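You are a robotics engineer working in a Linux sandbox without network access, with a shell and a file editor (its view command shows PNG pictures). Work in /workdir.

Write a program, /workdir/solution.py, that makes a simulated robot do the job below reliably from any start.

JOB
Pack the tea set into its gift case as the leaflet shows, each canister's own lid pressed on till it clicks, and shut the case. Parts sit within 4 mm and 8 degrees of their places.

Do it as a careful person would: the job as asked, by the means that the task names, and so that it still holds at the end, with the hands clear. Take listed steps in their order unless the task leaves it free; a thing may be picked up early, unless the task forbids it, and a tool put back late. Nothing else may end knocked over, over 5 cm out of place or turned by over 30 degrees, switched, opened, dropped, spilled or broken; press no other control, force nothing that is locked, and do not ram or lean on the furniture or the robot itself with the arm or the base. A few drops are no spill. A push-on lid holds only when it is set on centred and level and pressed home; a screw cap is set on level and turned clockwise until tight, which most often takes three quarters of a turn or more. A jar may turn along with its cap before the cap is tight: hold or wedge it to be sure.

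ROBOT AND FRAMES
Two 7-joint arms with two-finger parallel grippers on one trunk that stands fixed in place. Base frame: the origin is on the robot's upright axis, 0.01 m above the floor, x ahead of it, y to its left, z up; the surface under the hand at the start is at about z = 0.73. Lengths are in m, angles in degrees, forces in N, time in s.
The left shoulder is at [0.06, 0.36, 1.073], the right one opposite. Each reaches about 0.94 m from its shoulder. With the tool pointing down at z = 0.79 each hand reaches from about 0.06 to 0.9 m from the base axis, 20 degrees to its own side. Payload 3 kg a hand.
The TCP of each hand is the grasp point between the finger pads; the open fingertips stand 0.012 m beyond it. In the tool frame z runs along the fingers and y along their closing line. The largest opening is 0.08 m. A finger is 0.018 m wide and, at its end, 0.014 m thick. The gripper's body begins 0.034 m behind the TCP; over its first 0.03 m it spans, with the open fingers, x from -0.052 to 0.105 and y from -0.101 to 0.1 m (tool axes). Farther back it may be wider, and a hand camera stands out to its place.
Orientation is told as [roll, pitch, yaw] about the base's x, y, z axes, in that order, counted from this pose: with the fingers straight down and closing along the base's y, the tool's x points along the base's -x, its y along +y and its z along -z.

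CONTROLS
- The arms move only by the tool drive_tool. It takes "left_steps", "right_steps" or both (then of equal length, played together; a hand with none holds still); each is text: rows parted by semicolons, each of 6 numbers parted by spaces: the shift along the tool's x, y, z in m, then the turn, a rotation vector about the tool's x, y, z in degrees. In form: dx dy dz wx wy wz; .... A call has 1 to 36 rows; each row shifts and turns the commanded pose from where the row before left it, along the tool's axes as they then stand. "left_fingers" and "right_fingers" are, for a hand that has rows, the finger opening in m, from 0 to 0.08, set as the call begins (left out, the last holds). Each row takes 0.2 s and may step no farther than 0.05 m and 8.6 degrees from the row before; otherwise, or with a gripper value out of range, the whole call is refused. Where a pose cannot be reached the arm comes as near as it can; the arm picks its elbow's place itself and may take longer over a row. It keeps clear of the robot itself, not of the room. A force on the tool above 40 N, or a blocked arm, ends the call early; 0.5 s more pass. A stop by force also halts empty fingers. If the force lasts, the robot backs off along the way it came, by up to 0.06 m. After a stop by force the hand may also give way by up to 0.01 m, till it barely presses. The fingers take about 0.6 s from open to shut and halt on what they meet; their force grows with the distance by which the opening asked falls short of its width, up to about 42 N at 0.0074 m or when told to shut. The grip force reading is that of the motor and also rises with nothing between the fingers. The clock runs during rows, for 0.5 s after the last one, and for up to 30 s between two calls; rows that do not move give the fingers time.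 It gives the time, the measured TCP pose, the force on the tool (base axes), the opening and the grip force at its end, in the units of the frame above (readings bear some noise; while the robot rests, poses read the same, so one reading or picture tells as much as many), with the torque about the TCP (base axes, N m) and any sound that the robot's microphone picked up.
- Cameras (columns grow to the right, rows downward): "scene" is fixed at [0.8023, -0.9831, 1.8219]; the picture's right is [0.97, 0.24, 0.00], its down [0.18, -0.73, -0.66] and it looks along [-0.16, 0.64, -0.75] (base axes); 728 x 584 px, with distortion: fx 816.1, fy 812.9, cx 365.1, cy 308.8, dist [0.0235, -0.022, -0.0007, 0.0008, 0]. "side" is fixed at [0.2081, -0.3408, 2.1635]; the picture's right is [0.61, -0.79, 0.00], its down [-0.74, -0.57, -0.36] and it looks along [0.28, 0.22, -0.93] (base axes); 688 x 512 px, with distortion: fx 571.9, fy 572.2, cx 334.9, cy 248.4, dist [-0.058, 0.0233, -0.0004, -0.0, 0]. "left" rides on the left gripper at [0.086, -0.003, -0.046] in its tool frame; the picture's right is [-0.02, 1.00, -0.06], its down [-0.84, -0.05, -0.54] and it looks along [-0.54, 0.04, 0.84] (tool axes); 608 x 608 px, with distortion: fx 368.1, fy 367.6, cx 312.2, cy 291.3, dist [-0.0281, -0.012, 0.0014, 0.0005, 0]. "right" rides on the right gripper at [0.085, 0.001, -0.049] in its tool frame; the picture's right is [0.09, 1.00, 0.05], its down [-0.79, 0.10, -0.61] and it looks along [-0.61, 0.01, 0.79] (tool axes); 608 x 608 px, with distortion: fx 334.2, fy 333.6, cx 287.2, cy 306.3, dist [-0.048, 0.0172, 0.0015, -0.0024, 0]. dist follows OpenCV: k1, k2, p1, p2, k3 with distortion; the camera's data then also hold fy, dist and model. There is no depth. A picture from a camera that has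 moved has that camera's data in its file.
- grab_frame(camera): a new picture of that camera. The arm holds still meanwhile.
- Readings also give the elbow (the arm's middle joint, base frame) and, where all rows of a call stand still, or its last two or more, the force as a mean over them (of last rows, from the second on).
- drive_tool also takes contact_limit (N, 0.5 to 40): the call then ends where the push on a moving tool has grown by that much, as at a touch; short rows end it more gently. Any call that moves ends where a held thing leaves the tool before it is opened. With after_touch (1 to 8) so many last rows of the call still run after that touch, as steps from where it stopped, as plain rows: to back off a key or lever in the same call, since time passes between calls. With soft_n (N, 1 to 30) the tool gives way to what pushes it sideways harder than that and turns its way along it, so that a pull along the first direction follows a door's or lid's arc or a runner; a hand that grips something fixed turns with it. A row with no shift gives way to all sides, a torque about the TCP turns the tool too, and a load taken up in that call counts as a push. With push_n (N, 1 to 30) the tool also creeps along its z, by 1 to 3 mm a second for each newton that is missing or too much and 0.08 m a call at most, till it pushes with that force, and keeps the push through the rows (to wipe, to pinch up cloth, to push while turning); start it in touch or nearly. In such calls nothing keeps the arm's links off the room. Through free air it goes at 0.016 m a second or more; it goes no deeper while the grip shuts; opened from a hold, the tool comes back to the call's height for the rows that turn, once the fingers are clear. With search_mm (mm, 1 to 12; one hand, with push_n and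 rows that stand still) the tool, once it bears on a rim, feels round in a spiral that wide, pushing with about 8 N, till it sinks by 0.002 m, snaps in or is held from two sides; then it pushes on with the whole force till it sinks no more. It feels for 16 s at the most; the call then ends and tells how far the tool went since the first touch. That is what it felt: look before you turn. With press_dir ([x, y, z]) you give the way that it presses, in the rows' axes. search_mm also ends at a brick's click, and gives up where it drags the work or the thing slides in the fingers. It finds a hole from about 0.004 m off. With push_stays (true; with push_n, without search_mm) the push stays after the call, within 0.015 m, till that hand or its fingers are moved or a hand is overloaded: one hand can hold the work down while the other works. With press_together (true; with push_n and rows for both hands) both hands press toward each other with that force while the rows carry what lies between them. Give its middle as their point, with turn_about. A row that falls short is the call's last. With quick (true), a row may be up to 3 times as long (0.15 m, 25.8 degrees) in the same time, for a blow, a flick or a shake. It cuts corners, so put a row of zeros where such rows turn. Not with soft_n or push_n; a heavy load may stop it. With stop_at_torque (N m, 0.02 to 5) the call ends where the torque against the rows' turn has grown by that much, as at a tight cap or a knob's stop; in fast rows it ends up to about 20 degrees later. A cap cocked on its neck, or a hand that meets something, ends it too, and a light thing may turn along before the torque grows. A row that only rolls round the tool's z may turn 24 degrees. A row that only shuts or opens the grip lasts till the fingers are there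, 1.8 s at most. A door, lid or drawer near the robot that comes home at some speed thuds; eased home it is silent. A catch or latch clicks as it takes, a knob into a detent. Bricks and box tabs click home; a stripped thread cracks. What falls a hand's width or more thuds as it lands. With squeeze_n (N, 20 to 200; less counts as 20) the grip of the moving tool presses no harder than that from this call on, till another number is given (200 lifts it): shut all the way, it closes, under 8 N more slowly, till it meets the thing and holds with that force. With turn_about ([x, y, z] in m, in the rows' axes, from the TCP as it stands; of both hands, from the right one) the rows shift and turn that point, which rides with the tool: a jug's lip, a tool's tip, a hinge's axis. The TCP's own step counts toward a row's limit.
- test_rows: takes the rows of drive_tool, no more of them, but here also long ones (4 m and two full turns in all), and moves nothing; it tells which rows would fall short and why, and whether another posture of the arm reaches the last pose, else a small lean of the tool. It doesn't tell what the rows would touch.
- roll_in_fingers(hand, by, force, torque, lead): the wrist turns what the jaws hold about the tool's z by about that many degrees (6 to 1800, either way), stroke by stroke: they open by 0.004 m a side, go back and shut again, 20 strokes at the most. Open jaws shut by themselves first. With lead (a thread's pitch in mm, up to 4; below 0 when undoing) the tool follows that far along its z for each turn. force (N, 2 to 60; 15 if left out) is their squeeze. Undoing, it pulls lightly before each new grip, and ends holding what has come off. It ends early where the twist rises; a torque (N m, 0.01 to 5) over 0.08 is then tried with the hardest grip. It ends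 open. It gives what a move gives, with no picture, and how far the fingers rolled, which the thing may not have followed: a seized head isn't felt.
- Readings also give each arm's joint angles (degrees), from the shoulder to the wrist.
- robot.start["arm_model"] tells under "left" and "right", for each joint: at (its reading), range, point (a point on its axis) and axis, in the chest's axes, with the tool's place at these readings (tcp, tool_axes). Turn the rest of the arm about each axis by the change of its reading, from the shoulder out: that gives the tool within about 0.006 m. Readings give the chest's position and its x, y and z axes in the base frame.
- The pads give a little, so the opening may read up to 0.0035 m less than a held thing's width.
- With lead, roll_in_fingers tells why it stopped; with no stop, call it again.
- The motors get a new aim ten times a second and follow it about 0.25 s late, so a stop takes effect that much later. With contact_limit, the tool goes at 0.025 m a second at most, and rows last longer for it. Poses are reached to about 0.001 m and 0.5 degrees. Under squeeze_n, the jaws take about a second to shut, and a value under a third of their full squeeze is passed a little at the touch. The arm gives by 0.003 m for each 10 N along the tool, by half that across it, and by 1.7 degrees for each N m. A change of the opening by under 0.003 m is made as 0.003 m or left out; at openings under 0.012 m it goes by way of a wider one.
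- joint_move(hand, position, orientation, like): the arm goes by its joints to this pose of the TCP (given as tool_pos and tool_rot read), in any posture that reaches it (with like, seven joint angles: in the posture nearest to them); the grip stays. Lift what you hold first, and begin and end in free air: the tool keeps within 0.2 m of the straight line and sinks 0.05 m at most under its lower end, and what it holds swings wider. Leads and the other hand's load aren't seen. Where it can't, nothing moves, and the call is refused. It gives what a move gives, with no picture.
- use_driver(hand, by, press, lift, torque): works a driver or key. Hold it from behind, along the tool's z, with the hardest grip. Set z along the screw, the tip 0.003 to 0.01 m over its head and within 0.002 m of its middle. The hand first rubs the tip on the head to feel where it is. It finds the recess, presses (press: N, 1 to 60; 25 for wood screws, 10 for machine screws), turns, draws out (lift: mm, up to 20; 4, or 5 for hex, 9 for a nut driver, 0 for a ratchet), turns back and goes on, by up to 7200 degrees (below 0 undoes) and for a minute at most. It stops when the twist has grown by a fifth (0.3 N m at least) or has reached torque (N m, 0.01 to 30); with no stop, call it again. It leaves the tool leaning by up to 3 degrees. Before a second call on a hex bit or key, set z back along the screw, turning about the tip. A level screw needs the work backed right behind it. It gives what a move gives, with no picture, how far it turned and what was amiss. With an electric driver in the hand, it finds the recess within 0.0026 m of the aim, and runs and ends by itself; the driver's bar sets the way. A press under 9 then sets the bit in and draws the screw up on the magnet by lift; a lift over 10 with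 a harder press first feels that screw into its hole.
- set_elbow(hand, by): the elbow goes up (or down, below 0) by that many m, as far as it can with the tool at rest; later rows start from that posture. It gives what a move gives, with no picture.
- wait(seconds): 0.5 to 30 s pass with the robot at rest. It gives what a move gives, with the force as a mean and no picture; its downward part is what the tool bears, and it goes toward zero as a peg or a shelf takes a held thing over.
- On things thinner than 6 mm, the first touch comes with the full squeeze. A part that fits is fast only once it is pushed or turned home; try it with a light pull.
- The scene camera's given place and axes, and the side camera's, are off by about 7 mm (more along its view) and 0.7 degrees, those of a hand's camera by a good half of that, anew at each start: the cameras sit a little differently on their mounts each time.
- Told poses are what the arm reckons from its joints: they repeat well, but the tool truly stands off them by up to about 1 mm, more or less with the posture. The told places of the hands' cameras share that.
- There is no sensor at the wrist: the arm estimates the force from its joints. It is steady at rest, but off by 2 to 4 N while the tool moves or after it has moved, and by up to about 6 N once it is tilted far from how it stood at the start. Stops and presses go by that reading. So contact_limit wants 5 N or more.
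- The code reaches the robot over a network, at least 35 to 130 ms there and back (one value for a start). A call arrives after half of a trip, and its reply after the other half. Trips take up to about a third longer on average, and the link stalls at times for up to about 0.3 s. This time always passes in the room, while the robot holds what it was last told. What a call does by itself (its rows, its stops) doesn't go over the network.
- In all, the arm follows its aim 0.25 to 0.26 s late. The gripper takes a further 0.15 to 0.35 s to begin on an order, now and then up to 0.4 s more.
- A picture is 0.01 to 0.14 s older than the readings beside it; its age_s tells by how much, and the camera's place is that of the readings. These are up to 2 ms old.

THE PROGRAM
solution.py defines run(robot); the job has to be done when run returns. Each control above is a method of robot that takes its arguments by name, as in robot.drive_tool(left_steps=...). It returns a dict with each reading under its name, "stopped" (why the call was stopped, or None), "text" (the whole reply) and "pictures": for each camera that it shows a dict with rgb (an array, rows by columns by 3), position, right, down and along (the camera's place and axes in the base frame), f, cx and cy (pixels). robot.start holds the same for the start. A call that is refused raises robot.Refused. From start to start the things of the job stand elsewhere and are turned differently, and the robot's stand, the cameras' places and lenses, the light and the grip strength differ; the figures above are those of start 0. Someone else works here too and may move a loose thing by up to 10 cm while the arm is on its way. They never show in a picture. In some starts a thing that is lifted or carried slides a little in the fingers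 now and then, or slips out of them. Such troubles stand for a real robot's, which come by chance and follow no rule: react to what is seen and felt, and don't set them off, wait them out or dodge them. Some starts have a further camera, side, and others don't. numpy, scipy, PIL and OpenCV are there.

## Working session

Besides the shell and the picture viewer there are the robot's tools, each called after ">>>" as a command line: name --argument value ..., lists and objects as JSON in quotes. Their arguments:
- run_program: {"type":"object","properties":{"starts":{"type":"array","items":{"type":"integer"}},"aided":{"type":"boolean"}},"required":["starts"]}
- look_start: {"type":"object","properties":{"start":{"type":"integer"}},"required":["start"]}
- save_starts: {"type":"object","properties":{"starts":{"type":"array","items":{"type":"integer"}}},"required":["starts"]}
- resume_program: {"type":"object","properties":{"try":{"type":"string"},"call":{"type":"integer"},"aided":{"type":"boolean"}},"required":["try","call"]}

Start 0 reads:
time: 0.0
left_tool_pos: [0.6558, 0.1843, 0.989]
left_tool_rot: [0.0, 0.0, 0.0]
left_ft_force: [0.0, 0.0, 0.0]
left_torque: [0.0, 0.0, 0.0]
left_opening: 0.08
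left_grasp_force: 0.0
left_joint angles: [11.5, 17.2, 5.4, 108.1, -1.9, 54.7, 17.7]
left_elbow: [0.227, 0.3179, 1.3499]
right_tool_pos: [0.4787, -0.2823, 1.0158]
right_tool_rot: [0.0, 0.0, 0.0]
right_ft_force: [0.0, 0.0, 0.0]
right_torque: [0.0, 0.0, 0.0]
right_opening: 0.08
right_grasp_force: 0.1
right_joint angles: [5.7, -17.0, 4.8, 145.8, 1.8, 51.2, 9.1]
right_elbow: [0.0462, -0.3539, 1.3991]
chest position: [-0.0001, -0.0001, 1.0728]
chest axes: [[1.0, 0.0003, 0.0], [-0.0003, 1.0, 0.0], [0.0, 0.0, 1.0]]
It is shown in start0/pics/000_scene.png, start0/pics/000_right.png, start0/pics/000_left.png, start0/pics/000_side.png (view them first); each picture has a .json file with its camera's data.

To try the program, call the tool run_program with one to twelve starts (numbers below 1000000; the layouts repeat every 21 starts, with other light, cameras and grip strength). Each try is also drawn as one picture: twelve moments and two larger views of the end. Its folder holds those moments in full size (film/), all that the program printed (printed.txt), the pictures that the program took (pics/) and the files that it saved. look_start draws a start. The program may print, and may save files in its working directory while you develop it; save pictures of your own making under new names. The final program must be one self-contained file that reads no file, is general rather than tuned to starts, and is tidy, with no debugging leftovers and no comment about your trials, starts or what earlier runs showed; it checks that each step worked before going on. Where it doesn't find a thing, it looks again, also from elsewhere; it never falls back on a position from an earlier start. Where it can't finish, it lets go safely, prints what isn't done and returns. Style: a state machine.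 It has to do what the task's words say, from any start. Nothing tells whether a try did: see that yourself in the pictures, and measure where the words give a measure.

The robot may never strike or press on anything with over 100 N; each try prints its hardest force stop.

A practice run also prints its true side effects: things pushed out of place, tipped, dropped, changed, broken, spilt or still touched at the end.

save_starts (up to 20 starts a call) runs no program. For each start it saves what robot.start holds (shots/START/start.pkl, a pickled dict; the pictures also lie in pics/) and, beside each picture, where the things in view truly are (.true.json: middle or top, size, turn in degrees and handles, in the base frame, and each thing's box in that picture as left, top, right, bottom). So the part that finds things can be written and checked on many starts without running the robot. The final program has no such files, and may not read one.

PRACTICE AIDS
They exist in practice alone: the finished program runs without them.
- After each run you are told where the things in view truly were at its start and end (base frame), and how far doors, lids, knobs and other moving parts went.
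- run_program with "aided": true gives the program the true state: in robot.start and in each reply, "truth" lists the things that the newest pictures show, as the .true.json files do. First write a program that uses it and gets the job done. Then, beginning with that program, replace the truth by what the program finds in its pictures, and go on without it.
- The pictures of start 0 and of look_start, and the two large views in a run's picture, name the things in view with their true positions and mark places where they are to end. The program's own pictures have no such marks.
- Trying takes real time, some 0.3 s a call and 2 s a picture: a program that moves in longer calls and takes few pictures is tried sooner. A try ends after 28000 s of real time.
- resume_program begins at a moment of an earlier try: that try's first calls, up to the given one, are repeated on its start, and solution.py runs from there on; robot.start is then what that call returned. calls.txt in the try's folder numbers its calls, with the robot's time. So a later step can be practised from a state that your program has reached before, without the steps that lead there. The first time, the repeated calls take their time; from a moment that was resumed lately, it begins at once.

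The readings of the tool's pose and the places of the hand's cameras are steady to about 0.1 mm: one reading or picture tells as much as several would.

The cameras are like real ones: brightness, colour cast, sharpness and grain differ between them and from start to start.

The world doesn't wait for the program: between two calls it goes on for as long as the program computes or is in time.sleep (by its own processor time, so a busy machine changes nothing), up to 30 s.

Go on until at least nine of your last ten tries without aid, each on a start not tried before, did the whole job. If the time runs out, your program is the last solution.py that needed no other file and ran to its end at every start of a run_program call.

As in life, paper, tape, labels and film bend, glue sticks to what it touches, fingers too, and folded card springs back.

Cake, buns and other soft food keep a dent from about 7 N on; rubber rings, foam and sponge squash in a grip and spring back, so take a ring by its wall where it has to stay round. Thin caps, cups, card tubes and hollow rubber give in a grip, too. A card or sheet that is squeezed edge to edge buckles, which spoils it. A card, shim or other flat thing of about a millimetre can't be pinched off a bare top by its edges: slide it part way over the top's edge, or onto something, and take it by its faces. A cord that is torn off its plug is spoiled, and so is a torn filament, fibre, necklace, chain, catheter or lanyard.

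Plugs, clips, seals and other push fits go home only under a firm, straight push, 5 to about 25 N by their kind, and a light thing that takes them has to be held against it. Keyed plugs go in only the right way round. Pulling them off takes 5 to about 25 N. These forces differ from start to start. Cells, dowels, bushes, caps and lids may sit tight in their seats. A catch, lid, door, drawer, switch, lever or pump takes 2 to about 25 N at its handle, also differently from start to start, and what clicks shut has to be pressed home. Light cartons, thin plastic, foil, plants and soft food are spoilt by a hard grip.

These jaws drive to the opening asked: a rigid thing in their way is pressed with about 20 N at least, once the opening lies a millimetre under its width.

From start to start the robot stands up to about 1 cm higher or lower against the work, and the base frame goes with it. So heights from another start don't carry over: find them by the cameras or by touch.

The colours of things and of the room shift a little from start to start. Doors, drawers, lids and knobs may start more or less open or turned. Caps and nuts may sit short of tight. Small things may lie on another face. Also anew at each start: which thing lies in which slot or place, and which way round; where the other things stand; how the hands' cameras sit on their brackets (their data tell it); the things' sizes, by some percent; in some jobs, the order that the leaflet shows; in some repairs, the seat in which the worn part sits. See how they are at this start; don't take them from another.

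```bash
cd /workdir; ls -laR . | head -50; cat start0/pics/*.json; nproc; free -g; python3 -c "import cv2,scipy,numpy;print(cv2.__version__,scipy.__version__,numpy.__version__)"; python3 --version
```

```text
.:
total 16
drwxr-xr-x  4 agent agent 4096 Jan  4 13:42 .
drwxr-xr-x 22 root  root  4096 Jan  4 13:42 ..
drwxr-xr-x  2 agent agent 4096 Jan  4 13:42 pics
drwxr-xr-x  3 agent agent 4096 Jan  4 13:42 start0

./pics:
total 8
drwxr-xr-x 2 agent agent 4096 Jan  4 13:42 .
drwxr-xr-x 4 agent agent 4096 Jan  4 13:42 ..

./start0:
total 12
drwxr-xr-x 3 agent agent 4096 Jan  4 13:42 .
drwxr-xr-x 4 agent agent 4096 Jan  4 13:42 ..
drwxr-xr-x 2 agent agent 4096 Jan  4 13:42 pics

./start0/pics:
total 1944
drwxr-xr-x 2 agent agent   4096 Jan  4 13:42 .
drwxr-xr-x 3 agent agent   4096 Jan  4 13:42 ..
-rw-r--r-- 1 agent agent    273 Jan  1  1970 000_left.json
-rw-r--r-- 1 agent agent 486097 Jan  1  1970 000_left.png
-rw-r--r-- 1 agent agent    274 Jan  1  1970 000_right.json
-rw-r--r-- 1 agent agent 439591 Jan  1  1970 000_right.png
-rw-r--r-- 1 agent agent    275 Jan  1  1970 000_scene.json
-rw-r--r-- 1 agent agent 549366 Jan  1  1970 000_scene.png
-rw-r--r-- 1 agent agent    275 Jan  1  1970 000_side.json
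-rw-r--r-- 1 agent agent 481082 Jan  1  1970 000_side.png
{"position": [0.5699, 0.1821, 1.0345], "right": [0.0192, 0.9981, 0.059], "down": [0.8407, -0.0482, 0.5394], "along": [0.5412, 0.0393, -0.84], "f": 368.1, "cx": 312.2, "cy": 291.3, "fy": 367.6, "dist": [-0.0281, -0.012, 0.0014, 0.0005, 0], "model": "radial", "age_s": 0.083}{"position": [0.3934, -0.282, 1.0648], "right": [-0.086, 0.9951, -0.0491], "down": [0.7874, 0.098, 0.6086], "along": [0.6104, 0.0136, -0.792], "f": 334.2, "cx": 287.2, "cy": 306.3, "fy": 333.6, "dist": [-0.048, 0.0172, 0.0015, -0.0024, 0], "model": "radial", "age_s": 0.094}{"position": [0.8023, -0.9831, 1.8219], "right": [0.9705, 0.2412, 0.0], "down": [0.1813, -0.7297, -0.6593], "along": [-0.159, 0.6399, -0.7518], "f": 816.1, "cx": 365.1, "cy": 308.8, "fy": 812.9, "dist": [0.0235, -0.022, -0.0007, 0.0008, 0], "model": "radial", "age_s": 0.081}{"position": [0.2081, -0.3408, 2.1635], "right": [0.6143, -0.7891, 0.0], "down": [-0.7365, -0.5734, -0.3589], "along": [0.2832, 0.2204, -0.9334], "f": 571.9, "cx": 334.9, "cy": 248.4, "fy": 572.2, "dist": [-0.058, 0.0233, -0.0004, -0.0, 0], "model": "radial", "age_s": 0.076}2
               total        used        free      shared  buff/cache   available
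Mem:               3           0           3           0           0           3
Swap:              0           0           0
4.12.0 1.16.1 2.3.5
Python 3.13.15
```

View /workdir/start0/pics/000_scene.png

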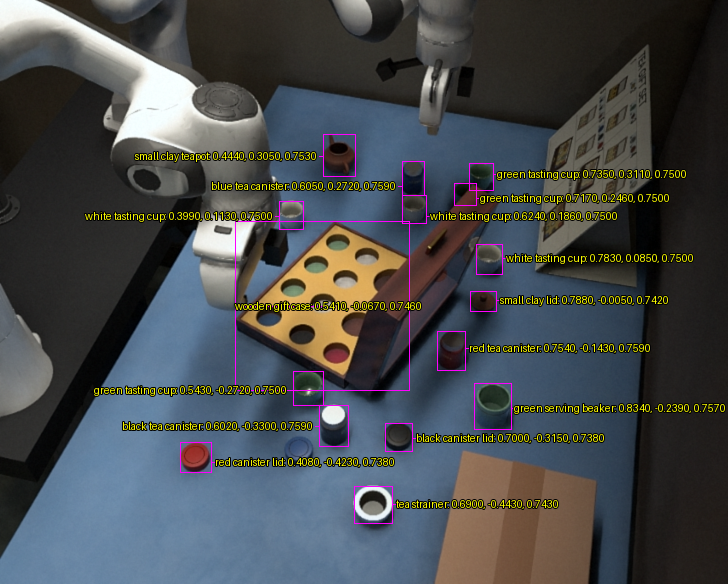

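View /workdir/start0/pics/000_right.png

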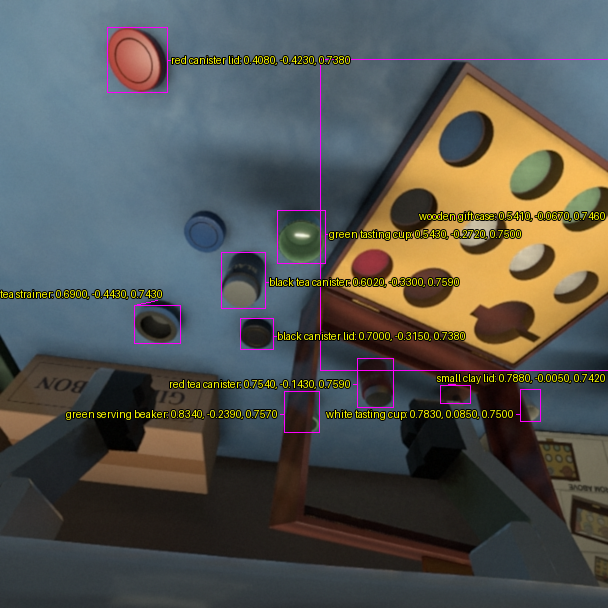

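View /workdir/start0/pics/000_left.png

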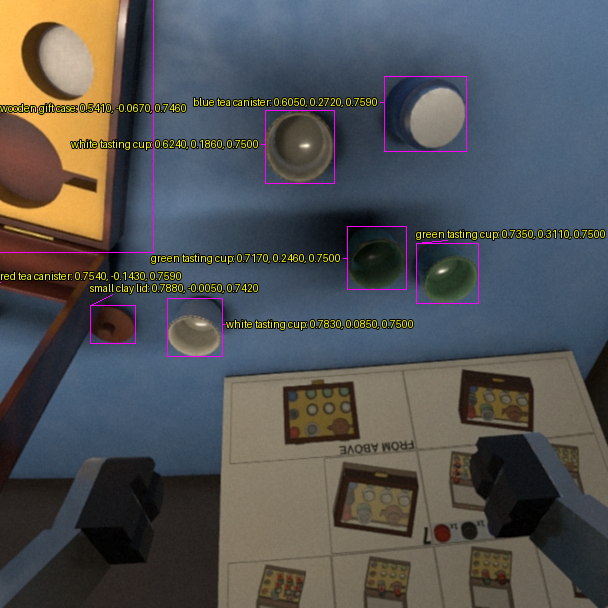

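View /workdir/start0/pics/000_side.png

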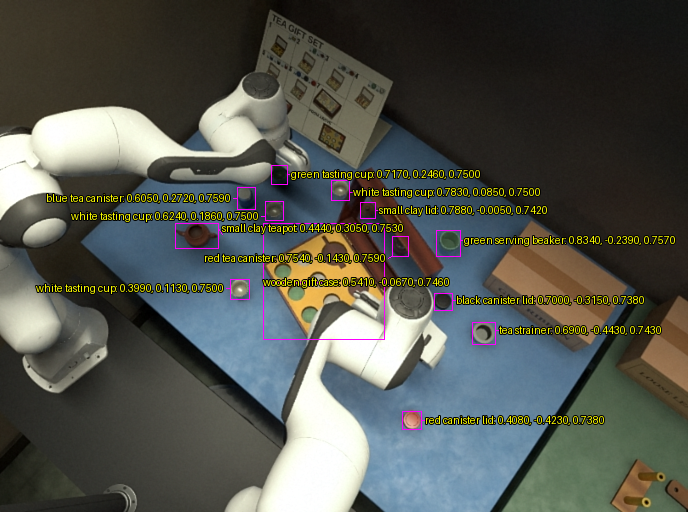

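>>> save_starts --starts '[0,1,2,3,4,5,6,7,8,9,10,11,12,13,14,15,16,17,18,19]'

```text
shots/0: start.pkl, pics/000_scene.true.json, pics/000_right.true.json, pics/000_left.true.json, pics/000_side.true.json
shots/1: start.pkl, pics/000_scene.true.json, pics/000_right.true.json, pics/000_left.true.json, pics/000_side.true.json
shots/2: start.pkl, pics/000_scene.true.json, pics/000_right.true.json, pics/000_left.true.json, pics/000_side.true.json
shots/3: start.pkl, pics/000_scene.true.json, pics/000_right.true.json, pics/000_left.true.json, pics/000_side.true.json
shots/4: start.pkl, pics/000_scene.true.json, pics/000_right.true.json, pics/000_left.true.json, pics/000_side.true.json
shots/5: start.pkl, pics/000_scene.true.json, pics/000_right.true.json, pics/000_left.true.json, pics/000_side.true.json
shots/6: start.pkl, pics/000_scene.true.json, pics/000_right.true.json, pics/000_left.true.json, pics/000_side.true.json
shots/7: start.pkl, pics/000_scene.true.json, pics/000_right.true.json, pics/000_left.true.json, pics/000_side.true.json
shots/8: start.pkl, pics/000_scene.true.json, pics/000_right.true.json, pics/000_left.true.json, pics/000_side.true.json
shots/9: start.pkl, pics/000_scene.true.json, pics/000_right.true.json, pics/000_left.true.json, pics/000_side.true.json
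shots/10: start.pkl, pics/000_scene.true.json, pics/000_right.true.json, pics/000_left.true.json, pics/000_side.true.json
shots/11: start.pkl, pics/000_scene.true.json, pics/000_right.true.json, pics/000_left.true.json, pics/000_side.true.json
shots/12: start.pkl, pics/000_scene.true.json, pics/000_right.true.json, pics/000_left.true.json, pics/000_side.true.json
shots/13: start.pkl, pics/000_scene.true.json, pics/000_right.true.json, pics/000_left.true.json, pics/000_side.true.json
shots/14: start.pkl, pics/000_scene.true.json, pics/000_right.true.json, pics/000_left.true.json, pics/000_side.true.json
shots/15: start.pkl, pics/000_scene.true.json, pics/000_right.true.json, pics/000_left.true.json, pics/000_side.true.json
shots/16: start.pkl, pics/000_scene.true.json, pics/000_right.true.json, pics/000_left.true.json, pics/000_side.true.json
shots/17: start.pkl, pics/000_scene.true.json, pics/000_right.true.json, pics/000_left.true.json, pics/000_side.true.json
shots/18: start.pkl, pics/000_scene.true.json, pics/000_right.true.json, pics/000_left.true.json, pics/000_side.true.json
shots/19: start.pkl, pics/000_scene.true.json, pics/000_right.true.json, pics/000_left.true.json, pics/000_side.true.json
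```

```bash
cd /workdir; ls -R shots | head -40; cat shots/0/pics/*scene*.true.json
```

```text
shots:
0
1
10
11
12
13
14
15
16
17
18
19
2
3
4
5
6
7
8
9

shots/0:
pics
start.pkl

shots/0/pics:
000_left.json
000_left.png
000_left.true.json
000_right.json
000_right.png
000_right.true.json
000_scene.json
000_scene.png
000_scene.true.json
000_side.json
000_side.png
000_side.true.json

{"time_s": 0.0, "things": [{"name": "wooden gift case", "centre": [0.541, -0.067, 0.746], "size": [0.295, 0.226, 0.031], "yaw": -110.0, "tilt": 0, "foot_top_z": [0.73, 0.762], "box": [235, 221, 409, 390]}, {"name": "small clay teapot", "centre": [0.444, 0.305, 0.753], "size": [0.113, 0.065, 0.046], "yaw": 124.0, "tilt": 0, "foot_top_z": [0.73, 0.776], "box": [323, 134, 355, 176]}, {"name": "small clay lid", "centre": [0.788, -0.005, 0.742], "size": [0.045, 0.045, 0.024], "yaw": -4.0, "tilt": 0, "foot_top_z": [0.73, 0.754], "box": [470, 291, 496, 311]}, {"name": "green serving beaker", "centre": [0.834, -0.239, 0.757], "size": [0.053, 0.053, 0.053], "yaw": 83.0, "tilt": 0, "foot_top_z": [0.73, 0.783], "box": [474, 383, 511, 429]}, {"name": "tea strainer", "centre": [0.69, -0.443, 0.743], "size": [0.055, 0.055, 0.027], "yaw": 30.0, "tilt": 0, "foot_top_z": [0.73, 0.757], "box": [354, 486, 392, 523]}, {"name": "white tasting cup", "centre": [0.783, 0.085, 0.75], "size": [0.047, 0.047, 0.04], "yaw": -162.0, "tilt": 0, "foot_top_z": [0.73, 0.77], "box": [476, 244, 502, 274]}, {"name": "white tasting cup", "centre": [0.624, 0.186, 0.75], "size": [0.047, 0.047, 0.04], "yaw": 104.0, "tilt": 0, "foot_top_z": [0.73, 0.77], "box": [402, 195, 426, 223]}, {"name": "white tasting cup", "centre": [0.399, 0.113, 0.75], "size": [0.047, 0.047, 0.04], "yaw": 103.0, "tilt": 0, "foot_top_z": [0.73, 0.77], "box":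 [279, 201, 303, 229]}, {"name": "green tasting cup", "centre": [0.735, 0.311, 0.75], "size": [0.047, 0.047, 0.04], "yaw": 96.0, "tilt": 0, "foot_top_z": [0.73, 0.77], "box": [469, 163, 493, 190]}, {"name": "green tasting cup", "centre": [0.717, 0.246, 0.75], "size": [0.047, 0.047, 0.04], "yaw": -2.0, "tilt": 0, "foot_top_z": [0.73, 0.77], "box": [454, 183, 476, 205]}, {"name": "green tasting cup", "centre": [0.543, -0.272, 0.75], "size": [0.047, 0.047, 0.04], "yaw": 65.0, "tilt": 0, "foot_top_z": [0.73, 0.77], "box": [293, 371, 323, 405]}, {"name": "red tea canister", "centre": [0.754, -0.143, 0.759], "size": [0.043, 0.043, 0.057], "yaw": 46.0, "tilt": 0, "foot_top_z": [0.73, 0.787], "box": [437, 331, 465, 370]}, {"name": "black tea canister", "centre": [0.602, -0.33, 0.759], "size": [0.043, 0.043, 0.057], "yaw": -172.0, "tilt": 0, "foot_top_z": [0.73, 0.787], "box": [319, 405, 348, 446]}, {"name": "blue tea canister", "centre": [0.605, 0.272, 0.759], "size": [0.043, 0.043, 0.057], "yaw": -50.0, "tilt": 0, "foot_top_z": [0.73, 0.787], "box": [402, 161, 424, 195]}, {"name": "red canister lid", "centre": [0.408, -0.423, 0.738], "size": [0.043, 0.043, 0.016], "yaw": -142.0, "tilt": 0, "foot_top_z": [0.73, 0.746], "box": [180, 442, 211, 472]}, {"name": "black canister lid", "centre": [0.7, -0.315, 0.738], "size": [0.043, 0.043, 0.016], "yaw": 61.0, "tilt": 0, "foot_top_z": [0.73, 0.746], "box": [385, 423, 412, 451]}]}
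```

```bash
cd /workdir; mkdir -p view; cat > mont.py <<'E'
import sys,cv2,numpy as np
def mont(files,out,cols=2,scale=1.0):
    ims=[cv2.imread(f) if isinstance(f,str) else f for f in files]
    h=max(i.shape[0] for i in ims);w=max(i.shape[1] for i in ims)
    rows=(len(ims)+cols-1)//cols
    M=np.zeros((rows*h,cols*w,3),np.uint8)
    for k,i in enumerate(ims):
        M[k//cols*h:k//cols*h+i.shape[0],k%cols*w:k%cols*w+i.shape[1]]=i
    if scale!=1: M=cv2.resize(M,None,fx=scale,fy=scale,interpolation=cv2.INTER_AREA if scale<1 else cv2.INTER_CUBIC)
    cv2.imwrite(out,M)
if __name__=='__main__':
    mont(sys.argv[4:],sys.argv[1],int(sys.argv[2]),float(sys.argv[3]))
E
python3 mont.py view/a.png 2 1 shots/{0,1,2,3}/pics/000_scene.png
python3 mont.py view/b.png 4 0.62 shots/{4..19}/pics/000_scene.png
python3 - <<'E'
import pickle,json,glob
s=pickle.load(open('shots/0/start.pkl','rb'))
for k,v in s.items():
    if k!='pictures': print(k,':',v)
print({k:(v if k!='rgb' else v.shape) for k,v in s['pictures']['left'].items()})
for i in range(20):
    T={}
    for f in glob.glob(f'shots/{i}/pics/*.true.json'):
        for t in json.load(open(f))['things']:
            T[(t['name'],tuple(t.get('centre',t.get('top',[]))))]=t
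    print(i,len(T),[(t['centre'],t['size'],t['yaw'],t['foot_top_z']) for t in T.values() if 'case' in t['name']], set(k for t in T.values() for k in t)-{'name','centre','size','yaw','tilt','foot_top_z','box'}, [t['name'] for t in T.values() if t['tilt']])
E
```

```text
stopped : None
text : time: 0.0
left_tool_pos: [0.6558, 0.1843, 0.989]
left_tool_rot: [0.0, 0.0, 0.0]
left_ft_force: [0.0, 0.0, 0.0]
left_torque: [0.0, 0.0, 0.0]
left_opening: 0.08
left_grasp_force: 0.0
left_joint angles: [11.5, 17.2, 5.4, 108.1, -1.9, 54.7, 17.7]
left_elbow: [0.227, 0.3179, 1.3499]
right_tool_pos: [0.4787, -0.2823, 1.0158]
right_tool_rot: [0.0, 0.0, 0.0]
right_ft_force: [0.0, 0.0, 0.0]
right_torque: [0.0, 0.0, 0.0]
right_opening: 0.08
right_grasp_force: 0.1
right_joint angles: [5.7, -17.0, 4.8, 145.8, 1.8, 51.2, 9.1]
right_elbow: [0.0462, -0.3539, 1.3991]
chest position: [-0.0001, -0.0001, 1.0728]
chest axes: [[1.0, 0.0003, 0.0], [-0.0003, 1.0, 0.0], [0.0, 0.0, 1.0]]
time : 0.0
left_tool_pos : [0.6558, 0.1843, 0.989]
left_tool_rot : [0.0, 0.0, 0.0]
left_ft_force : [0.0, 0.0, 0.0]
left_torque : [0.0, 0.0, 0.0]
left_opening : 0.08
left_grasp_force : 0.0
left_joint angles : [11.5, 17.2, 5.4, 108.1, -1.9, 54.7, 17.7]
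left_elbow : [0.227, 0.3179, 1.3499]
right_tool_pos : [0.4787, -0.2823, 1.0158]
right_tool_rot : [0.0, 0.0, 0.0]
right_ft_force : [0.0, 0.0, 0.0]
right_torque : [0.0, 0.0, 0.0]
right_opening : 0.08
right_grasp_force : 0.1
right_joint angles : [5.7, -17.0, 4.8, 145.8, 1.8, 51.2, 9.1]
right_elbow : [0.0462, -0.3539, 1.3991]
chest position : [-0.0001, -0.0001, 1.0728]
chest axes : [[1.0, 0.0003, 0.0], [-0.0003, 1.0, 0.0], [0.0, 0.0, 1.0]]
arm_model : {'left': {'at': [11.46, 17.24, 5.38, 108.12, -1.94, 54.71, 17.71], 'range': [[-164.0, 164.0], [-99.0, 99.0], [-164.0, 164.0], [6.0, 174.0], [-164.0, 164.0], [-33.0, 179.0], [-209.0, 119.0]], 'point': [[0.06, 0.36, 0.0], [0.06, 0.36, 0.0], [0.1518, 0.3414, 0.3018], [0.2271, 0.3182, 0.2775], [0.572, 0.211, 0.123], [0.572, 0.211, 0.123], [0.6558, 0.1842, 0.016]], 'axis': [[0.0, 0.0, -1.0], [0.1986, 0.9801, 0.0], [-0.2905, 0.0589, -0.9551], [0.2855, 0.958, -0.0278], [-0.7776, 0.2485, 0.5776], [0.3043, 0.9526, -0.0001], [-0.0001, 0.0002, 1.0]], 'slides': [False, False, False, False, False, False, False], 'tcp': [0.6558, 0.1842, -0.084], 'tool_axes': [[-1.0, 0.0002, -0.0001], [0.0002, 1.0, -0.0002], [0.0001, -0.0002, -1.0]]}, 'right': {'at': [5.67, -16.99, 4.79, 145.76, 1.8, 51.18, 9.13], 'range': [[-164.0, 164.0], [-99.0, 99.0], [-164.0, 164.0], [6.0, 174.0], [-164.0, 164.0], [-33.0, 179.0], [-209.0, 119.0]], 'point': [[0.06, -0.36, 0.0], [0.06, -0.36, 0.0], [-0.0319, -0.3691, 0.3022], [0.0457, -0.3545, 0.3262], [0.3917, -0.2963, 0.1498], [0.3917, -0.2963, 0.1498], [0.4786, -0.2823, 0.0428]], 'axis': [[0.0, 0.0, 1.0], [-0.0988, 0.9951, 0.0], [-0.2907, -0.0289, 0.9564], [-0.1779, 0.9837, -0.0244], [0.7693, 0.1236, -0.6268], [-0.1586, 0.9873, 0.0], [0.0001, 0.0001, -1.0]], 'slides': [False, False, False, False, False, False, False], 'tcp':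 [0.4786, -0.2823, -0.0572], 'tool_axes': [[-1.0, 0.0, -0.0001], [0.0, 1.0, 0.0001], [0.0001, 0.0001, -1.0]]}}
{'position': array([0.5699, 0.1821, 1.0345]), 'right': array([0.0192, 0.9981, 0.059 ]), 'down': array([ 0.8407, -0.0482,  0.5394]), 'along': array([ 0.5412,  0.0393, -0.84  ]), 'f': 368.1, 'cx': 312.2, 'cy': 291.3, 'fy': 367.6, 'dist': array([-0.0281, -0.012 ,  0.0014,  0.0005,  0.    ]), 'model': 'radial', 'age_s': 0.083, 'rgb': (608, 608, 3)}
0 16 [([0.541, -0.067, 0.746], [0.295, 0.226, 0.031], -110.0, [0.73, 0.762])] set() []
1 16 [([0.499, 0.17, 0.751], [0.315, 0.241, 0.034], -16.0, [0.734, 0.768])] set() []
2 16 [([0.719, 0.081, 0.749], [0.323, 0.248, 0.034], 4.0, [0.732, 0.767])] set() []
3 16 [([0.609, 0.138, 0.762], [0.308, 0.236, 0.033], -73.0, [0.745, 0.778])] set() []
4 16 [([0.48, -0.058, 0.758], [0.321, 0.246, 0.034], 82.0, [0.741, 0.775])] set() []
5 16 [([0.628, 0.048, 0.755], [0.314, 0.241, 0.033], -90.0, [0.738, 0.772])] set() []
6 16 [([0.538, 0.008, 0.765], [0.301, 0.231, 0.032], 155.0, [0.749, 0.781])] set() []
7 16 [([0.62, -0.02, 0.746], [0.302, 0.231, 0.032], -93.0, [0.73, 0.763])] set() []
8 16 [([0.634, 0.05, 0.752], [0.305, 0.234, 0.033], -76.0, [0.736, 0.768])] set() []
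9 16 [([0.698, -0.014, 0.75], [0.297, 0.228, 0.032], 152.0, [0.735, 0.766])] set() []
10 16 [([0.811, -0.107, 0.754], [0.296, 0.227, 0.032], -1.0, [0.738, 0.77])] set() []
11 16 [([0.538, 0.291, 0.765], [0.305, 0.234, 0.033], -8.0, [0.748, 0.781])] set() []
12 16 [([0.788, -0.151, 0.751], [0.288, 0.221, 0.031], 85.0, [0.735, 0.766])] set() []
13 16 [([0.615, 0.007, 0.751], [0.3, 0.23, 0.032], -61.0, [0.735, 0.767])] set() []
14 16 [([0.582, 0.046, 0.756], [0.293, 0.225, 0.031], -83.0, [0.741, 0.772])] set() []
15 16 [([0.627, 0.009, 0.762], [0.302, 0.231, 0.032], -109.0, [0.746, 0.778])] set() []
16 16 [([0.641, 0.038, 0.758], [0.293, 0.225, 0.031], -94.0, [0.742, 0.774])] set() []
17 16 [([0.659, -0.039, 0.764], [0.306, 0.235, 0.033], 158.0, [0.747, 0.78])] set() []
18 16 [([0.659, -0.093, 0.757], [0.289, 0.221, 0.031], -81.0, [0.742, 0.773])] set() []
19 16 [([0.63, -0.045, 0.75], [0.316, 0.242, 0.034], -94.0, [0.733, 0.767])] set() []
```

View /workdir/view/a.png

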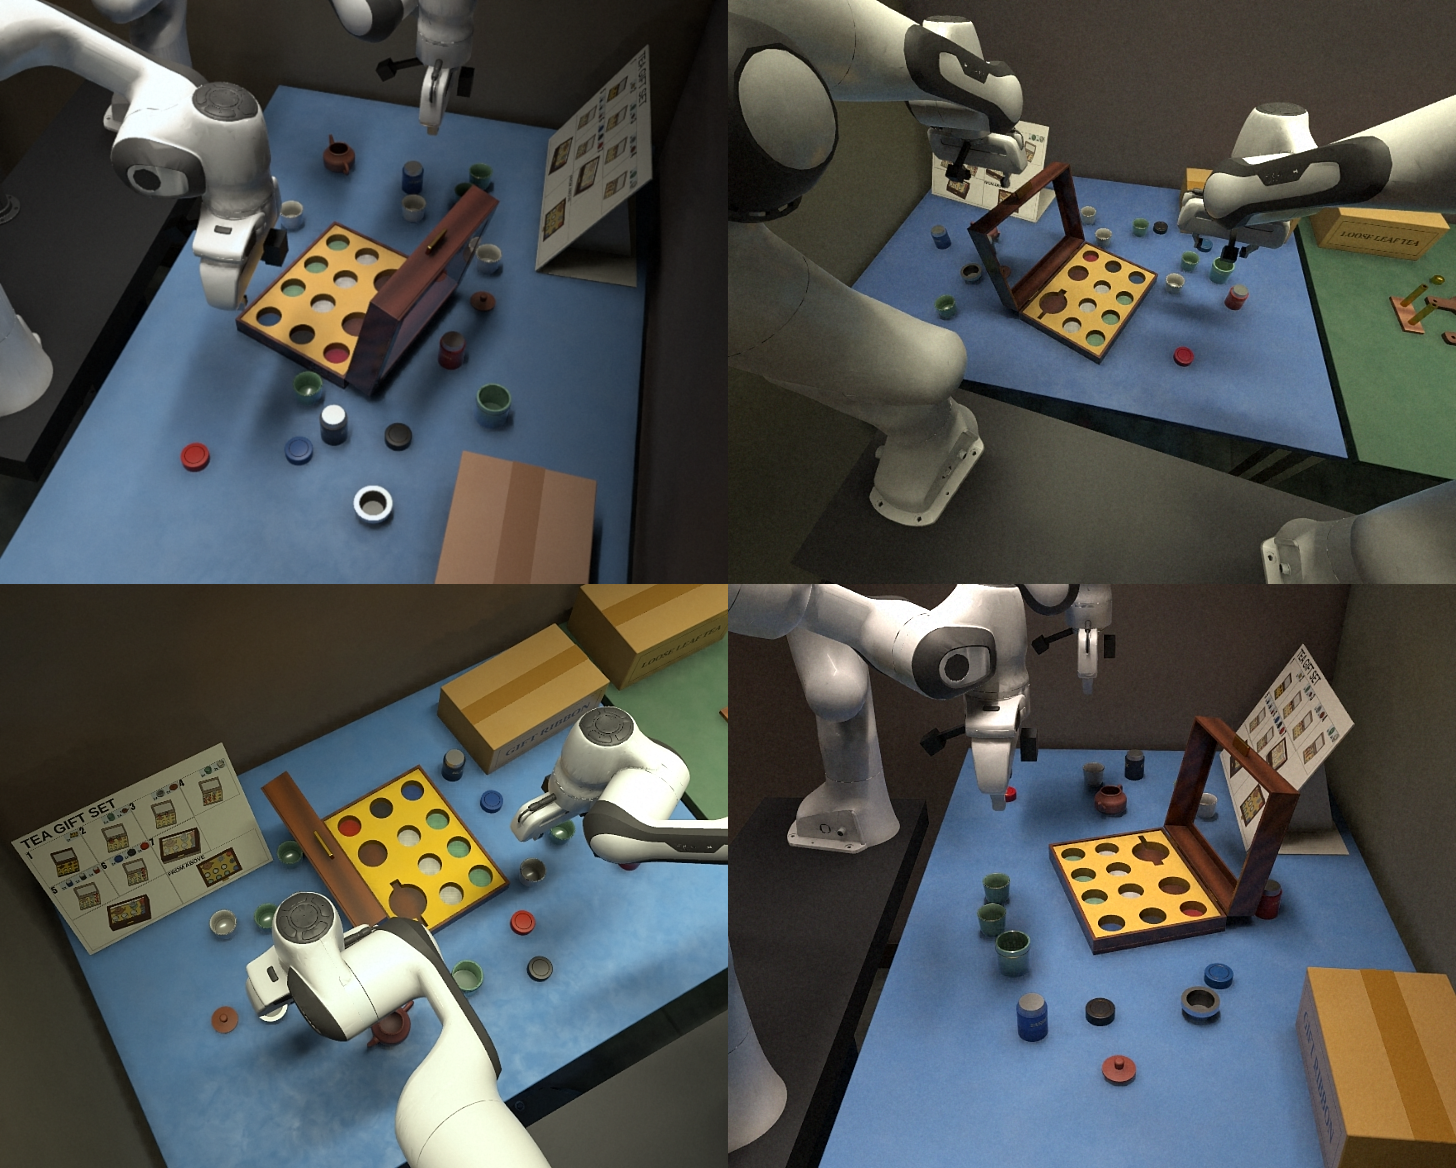

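View /workdir/view/b.png

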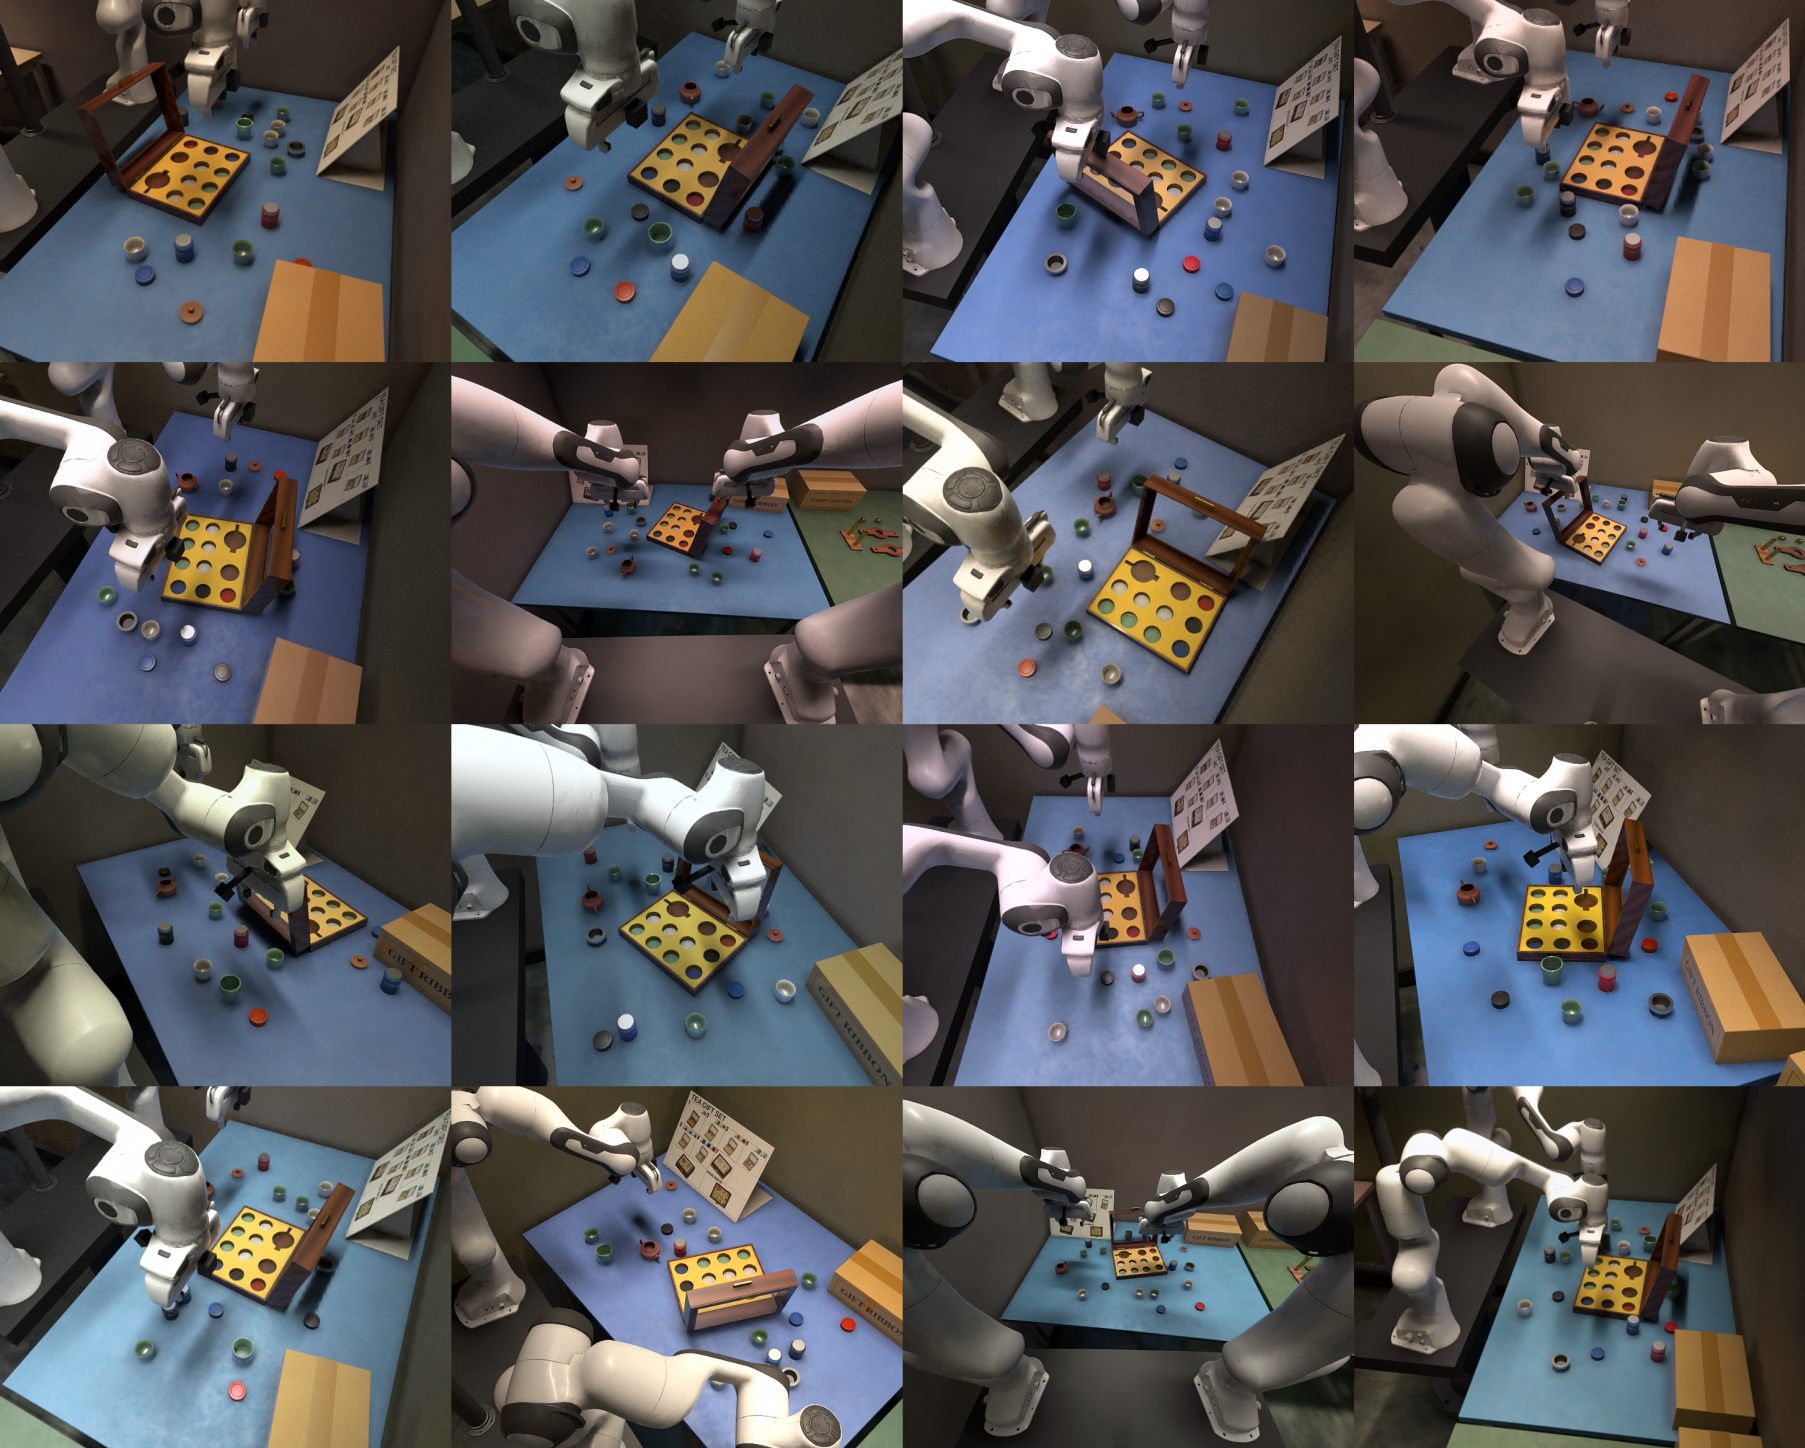

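```bash
cd /workdir; cat > base.py <<'E'
import numpy as np, cv2, pickle
from scipy.spatial.transform import Rotation as Rot
R0=np.diag([-1.,1.,-1.])
def rpy(r,p,y): return Rot.from_euler('xyz',[r,p,y],degrees=True).as_matrix()@R0
class Bot:
    def __init__(s,robot):
        s.r=robot; s.last=robot.start
        s.cmd={h:s.pose(h) for h in('left','right')}
        s.n=0
    def pose(s,h): return np.array(s.last[h+'_tool_pos']),rpy(*s.last[h+'_tool_rot'])
    def rows(s,h,p,R,step=0.045,ang=8):
        p0,Ra=s.cmd[h]; p=np.array(p,float)
        rv=Rot.from_matrix(Ra.T@R).as_rotvec()
        n=int(max(1,np.ceil(np.linalg.norm(p-p0)/step),np.ceil(np.degrees(np.linalg.norm(rv))/ang)))
        out=[]
        for i in range(n):
            Ri=Ra@Rot.from_rotvec(rv*i/n).as_matrix()
            out.append(list(Ri.T@(p-p0)/n)+list(np.degrees(rv)/n))
        return out
    def move(s,h,p,R=None,f=None,step=0.045,ang=8,still=0,**kw):
        if R is None: R=s.cmd[h][1]
        rows=s.rows(h,p,R,step,ang)+[[0]*6]*still
        for k in range(0,len(rows),36):
            a={h+'_steps':'; '.join(' '.join('%.6f'%v for v in r) for r in rows[k:k+36])}
            if f is not None: a[h+'_fingers']=f
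            s.last=s.r.drive_tool(**a,**kw)
            if s.last['stopped']: break
        if s.last['stopped']:
            print('STOP',s.last['stopped']); s.cmd[h]=s.pose(h)
        else: s.cmd[h]=(np.array(p,float),R)
        return s.last
    def grab(s,c,name=None):
        r=s.r.grab_frame(camera=c)
        pic=r['pictures'][c]
        pickle.dump(r,open('g_%s.pkl'%(name or '%03d'%s.n),'wb')); s.n+=1
        return pic
E
cat base.py > solution.py; cat >> solution.py <<'E'
def run(robot):
    b=Bot(robot)
    print(robot.start.get('truth'))
    r=b.move('left',[0.80,0.27,1.10],rpy(0,-25,0)); print(r['text'], r.keys(), r['pictures'].keys())
    b.grab('left')
    r=b.move('left',[0.86,0.27,1.04],rpy(0,-25,0)); print(r['text'])
    b.grab('left')
    r=b.move('left',[0.86,0.20,1.0],rpy(0,-25,0)); print(r['text'])
    b.grab('left')
    r=b.move('left',[0.82,0.20,0.92],rpy(0,-25,0)); print(r['text'])
    b.grab('left')
    r=b.move('left',[0.5,0.33,1.0],rpy(0,0,0)); print(r['text'])
    r=b.move('left',[0.444,0.305,0.86],rpy(0,0,0)); print(r['text'])
    b.grab('left')
    r=b.move('right',[0.45,-0.1,1.0],rpy(0,10,0)); print(r['text'])
    b.grab('right')
    r=b.move('right',[0.58,-0.36,0.87],rpy(0,0,0)); print(r['text'])
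    b.grab('right')
    r=b.move('right',[0.68,-0.44,0.83],rpy(0,0,0)); print(r['text'])
    b.grab('right')
    b.grab('scene')
    print(r.get('truth'))
E
```

```text
(no output)
```

>>> run_program --starts '[0]' --aided true

```text
start 0: the program ran to its end; ended at 15 s after 18 calls; force stops 0; side effects: none; picture: runs/002_start0/film.png
truly, at the start (base frame, m): wooden gift case middle [0.541, -0.067, 0.746], turned -110.0 degrees; small clay teapot middle [0.444, 0.305, 0.753], turned 124.0 degrees; small clay lid middle [0.788, -0.005, 0.742], turned -4.0 degrees; green serving beaker middle [0.834, -0.239, 0.757], turned 83.0 degrees; tea strainer middle [0.69, -0.443, 0.743], turned 30.0 degrees; white tasting cup middle [0.783, 0.085, 0.75], turned -162.0 degrees; white tasting cup middle [0.624, 0.186, 0.75], turned 104.0 degrees; white tasting cup middle [0.399, 0.113, 0.75], turned 103.0 degrees; green tasting cup middle [0.735, 0.311, 0.75], turned 96.0 degrees; green tasting cup middle [0.717, 0.246, 0.75], turned -2.0 degrees; green tasting cup middle [0.543, -0.272, 0.75], turned 65.0 degrees; red tea canister middle [0.754, -0.143, 0.759], turned 46.0 degrees; black tea canister middle [0.602, -0.33, 0.759], turned -172.0 degrees; blue tea canister middle [0.605, 0.272, 0.759], turned -50.0 degrees; red canister lid middle [0.408, -0.423, 0.738], turned -142.0 degrees; black canister lid middle [0.7, -0.315, 0.738], turned 61.0 degrees
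truly, at the end (base frame, m): wooden gift case middle [0.541, -0.067, 0.746], turned -110.0 degrees; small clay teapot middle [0.444, 0.305, 0.753], turned 124.0 degrees; small clay lid middle [0.788, -0.005, 0.742], turned -4.0 degrees; green serving beaker middle [0.834, -0.239, 0.757], turned 83.0 degrees; tea strainer middle [0.69, -0.443, 0.743], turned 30.0 degrees; white tasting cup middle [0.783, 0.085, 0.75], turned -162.0 degrees; white tasting cup middle [0.624, 0.186, 0.75], turned 104.0 degrees; white tasting cup middle [0.399, 0.113, 0.75], turned 103.0 degrees; green tasting cup middle [0.735, 0.311, 0.75], turned 96.0 degrees; green tasting cup middle [0.717, 0.246, 0.75], turned -2.0 degrees; red tea canister middle [0.754, -0.143, 0.759], turned 46.0 degrees; black tea canister middle [0.602, -0.33, 0.759], turned -172.0 degrees; blue tea canister middle [0.605, 0.272, 0.759], turned -50.0 degrees; red canister lid middle [0.408, -0.423, 0.738], turned -142.0 degrees; black canister lid middle [0.7, -0.315, 0.738], turned 61.0 degrees; blue canister lid middle [0.558, -0.376, 0.738], turned 77.0 degrees
e tool's z of: [160.0, -230.0]
chest position: [-0.0001, -0.0001, 1.0728]
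chest axes: [[1.0, 0.0, 0.0], [0.0, 1.0, 0.0], [0.0, 0.0, 1.0]]
[{'name': 'wooden gift case', 'centre': [0.541, -0.067, 0.746], 'size': [0.295, 0.226, 0.031], 'yaw': -110.0, 'tilt': 0, 'foot_top_z': [0.73, 0.762]}, {'name': 'small clay teapot', 'centre': [0.444, 0.305, 0.753], 'size': [0.113, 0.065, 0.046], 'yaw': 124.0, 'tilt': 0, 'foot_top_z': [0.73, 0.776]}, {'name': 'small clay lid', 'centre': [0.788, -0.005, 0.742], 'size': [0.045, 0.045, 0.024], 'yaw': -4.0, 'tilt': 0, 'foot_top_z': [0.73, 0.754]}, {'name': 'green serving beaker', 'centre': [0.834, -0.239, 0.757], 'size': [0.053, 0.053, 0.053], 'yaw': 83.0, 'tilt': 0, 'foot_top_z': [0.73, 0.783]}, {'name': 'tea strainer', 'centre': [0.69, -0.443, 0.743], 'size': [0.055, 0.055, 0.027], 'yaw': 30.0, 'tilt': 0, 'foot_top_z': [0.73, 0.757]}, {'name': 'white tasting cup', 'centre': [0.783, 0.085, 0.75], 'size': [0.047, 0.047, 0.04], 'yaw': -162.0, 'tilt': 0, 'foot_top_z': [0.73, 0.77]}, {'name': 'white tasting cup', 'centre': [0.624, 0.186, 0.75], 'size': [0.047, 0.047, 0.04], 'yaw': 104.0, 'tilt': 0, 'foot_top_z': [0.73, 0.77]}, {'name': 'white tasting cup', 'centre': [0.399, 0.113, 0.75], 'size': [0.047, 0.047, 0.04], 'yaw': 103.0, 'tilt': 0, 'foot_top_z': [0.73, 0.77]}, {'name': 'green tasting cup', 'centre': [0.735, 0.311, 0.75], 'size': [0.047, 0.047, 0.04], 'yaw': 96.0, 'tilt': 0, 'foot_top_z': [0.73, 0.77]}, {'name': 'green tasting cup', 'centre': [0.717, 0.246, 0.75], 'size': [0.047, 0.047, 0.04], 'yaw': -2.0, 'tilt': 0, 'foot_top_z': [0.73, 0.77]}, {'name': 'green tasting cup', 'centre': [0.543, -0.272, 0.75], 'size': [0.047, 0.047, 0.04], 'yaw': 65.0, 'tilt': 0, 'foot_top_z': [0.73, 0.77]}, {'name': 'red tea canister', 'centre': [0.754, -0.143, 0.759], 'size': [0.043, 0.043, 0.057], 'yaw': 46.0, 'tilt': 0, 'foot_top_z':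 [0.73, 0.787]}, {'name': 'black tea canister', 'centre': [0.602, -0.33, 0.759], 'size': [0.043, 0.043, 0.057], 'yaw': -172.0, 'tilt': 0, 'foot_top_z': [0.73, 0.787]}, {'name': 'blue tea canister', 'centre': [0.605, 0.272, 0.759], 'size': [0.043, 0.043, 0.057], 'yaw': -50.0, 'tilt': 0, 'foot_top_z': [0.73, 0.787]}, {'name': 'red canister lid', 'centre': [0.408, -0.423, 0.738], 'size': [0.043, 0.043, 0.016], 'yaw': -142.0, 'tilt': 0, 'foot_top_z': [0.73, 0.746]}, {'name': 'black canister lid', 'centre': [0.7, -0.315, 0.738], 'size': [0.043, 0.043, 0.016], 'yaw': 61.0, 'tilt': 0, 'foot_top_z': [0.73, 0.746]}]
```

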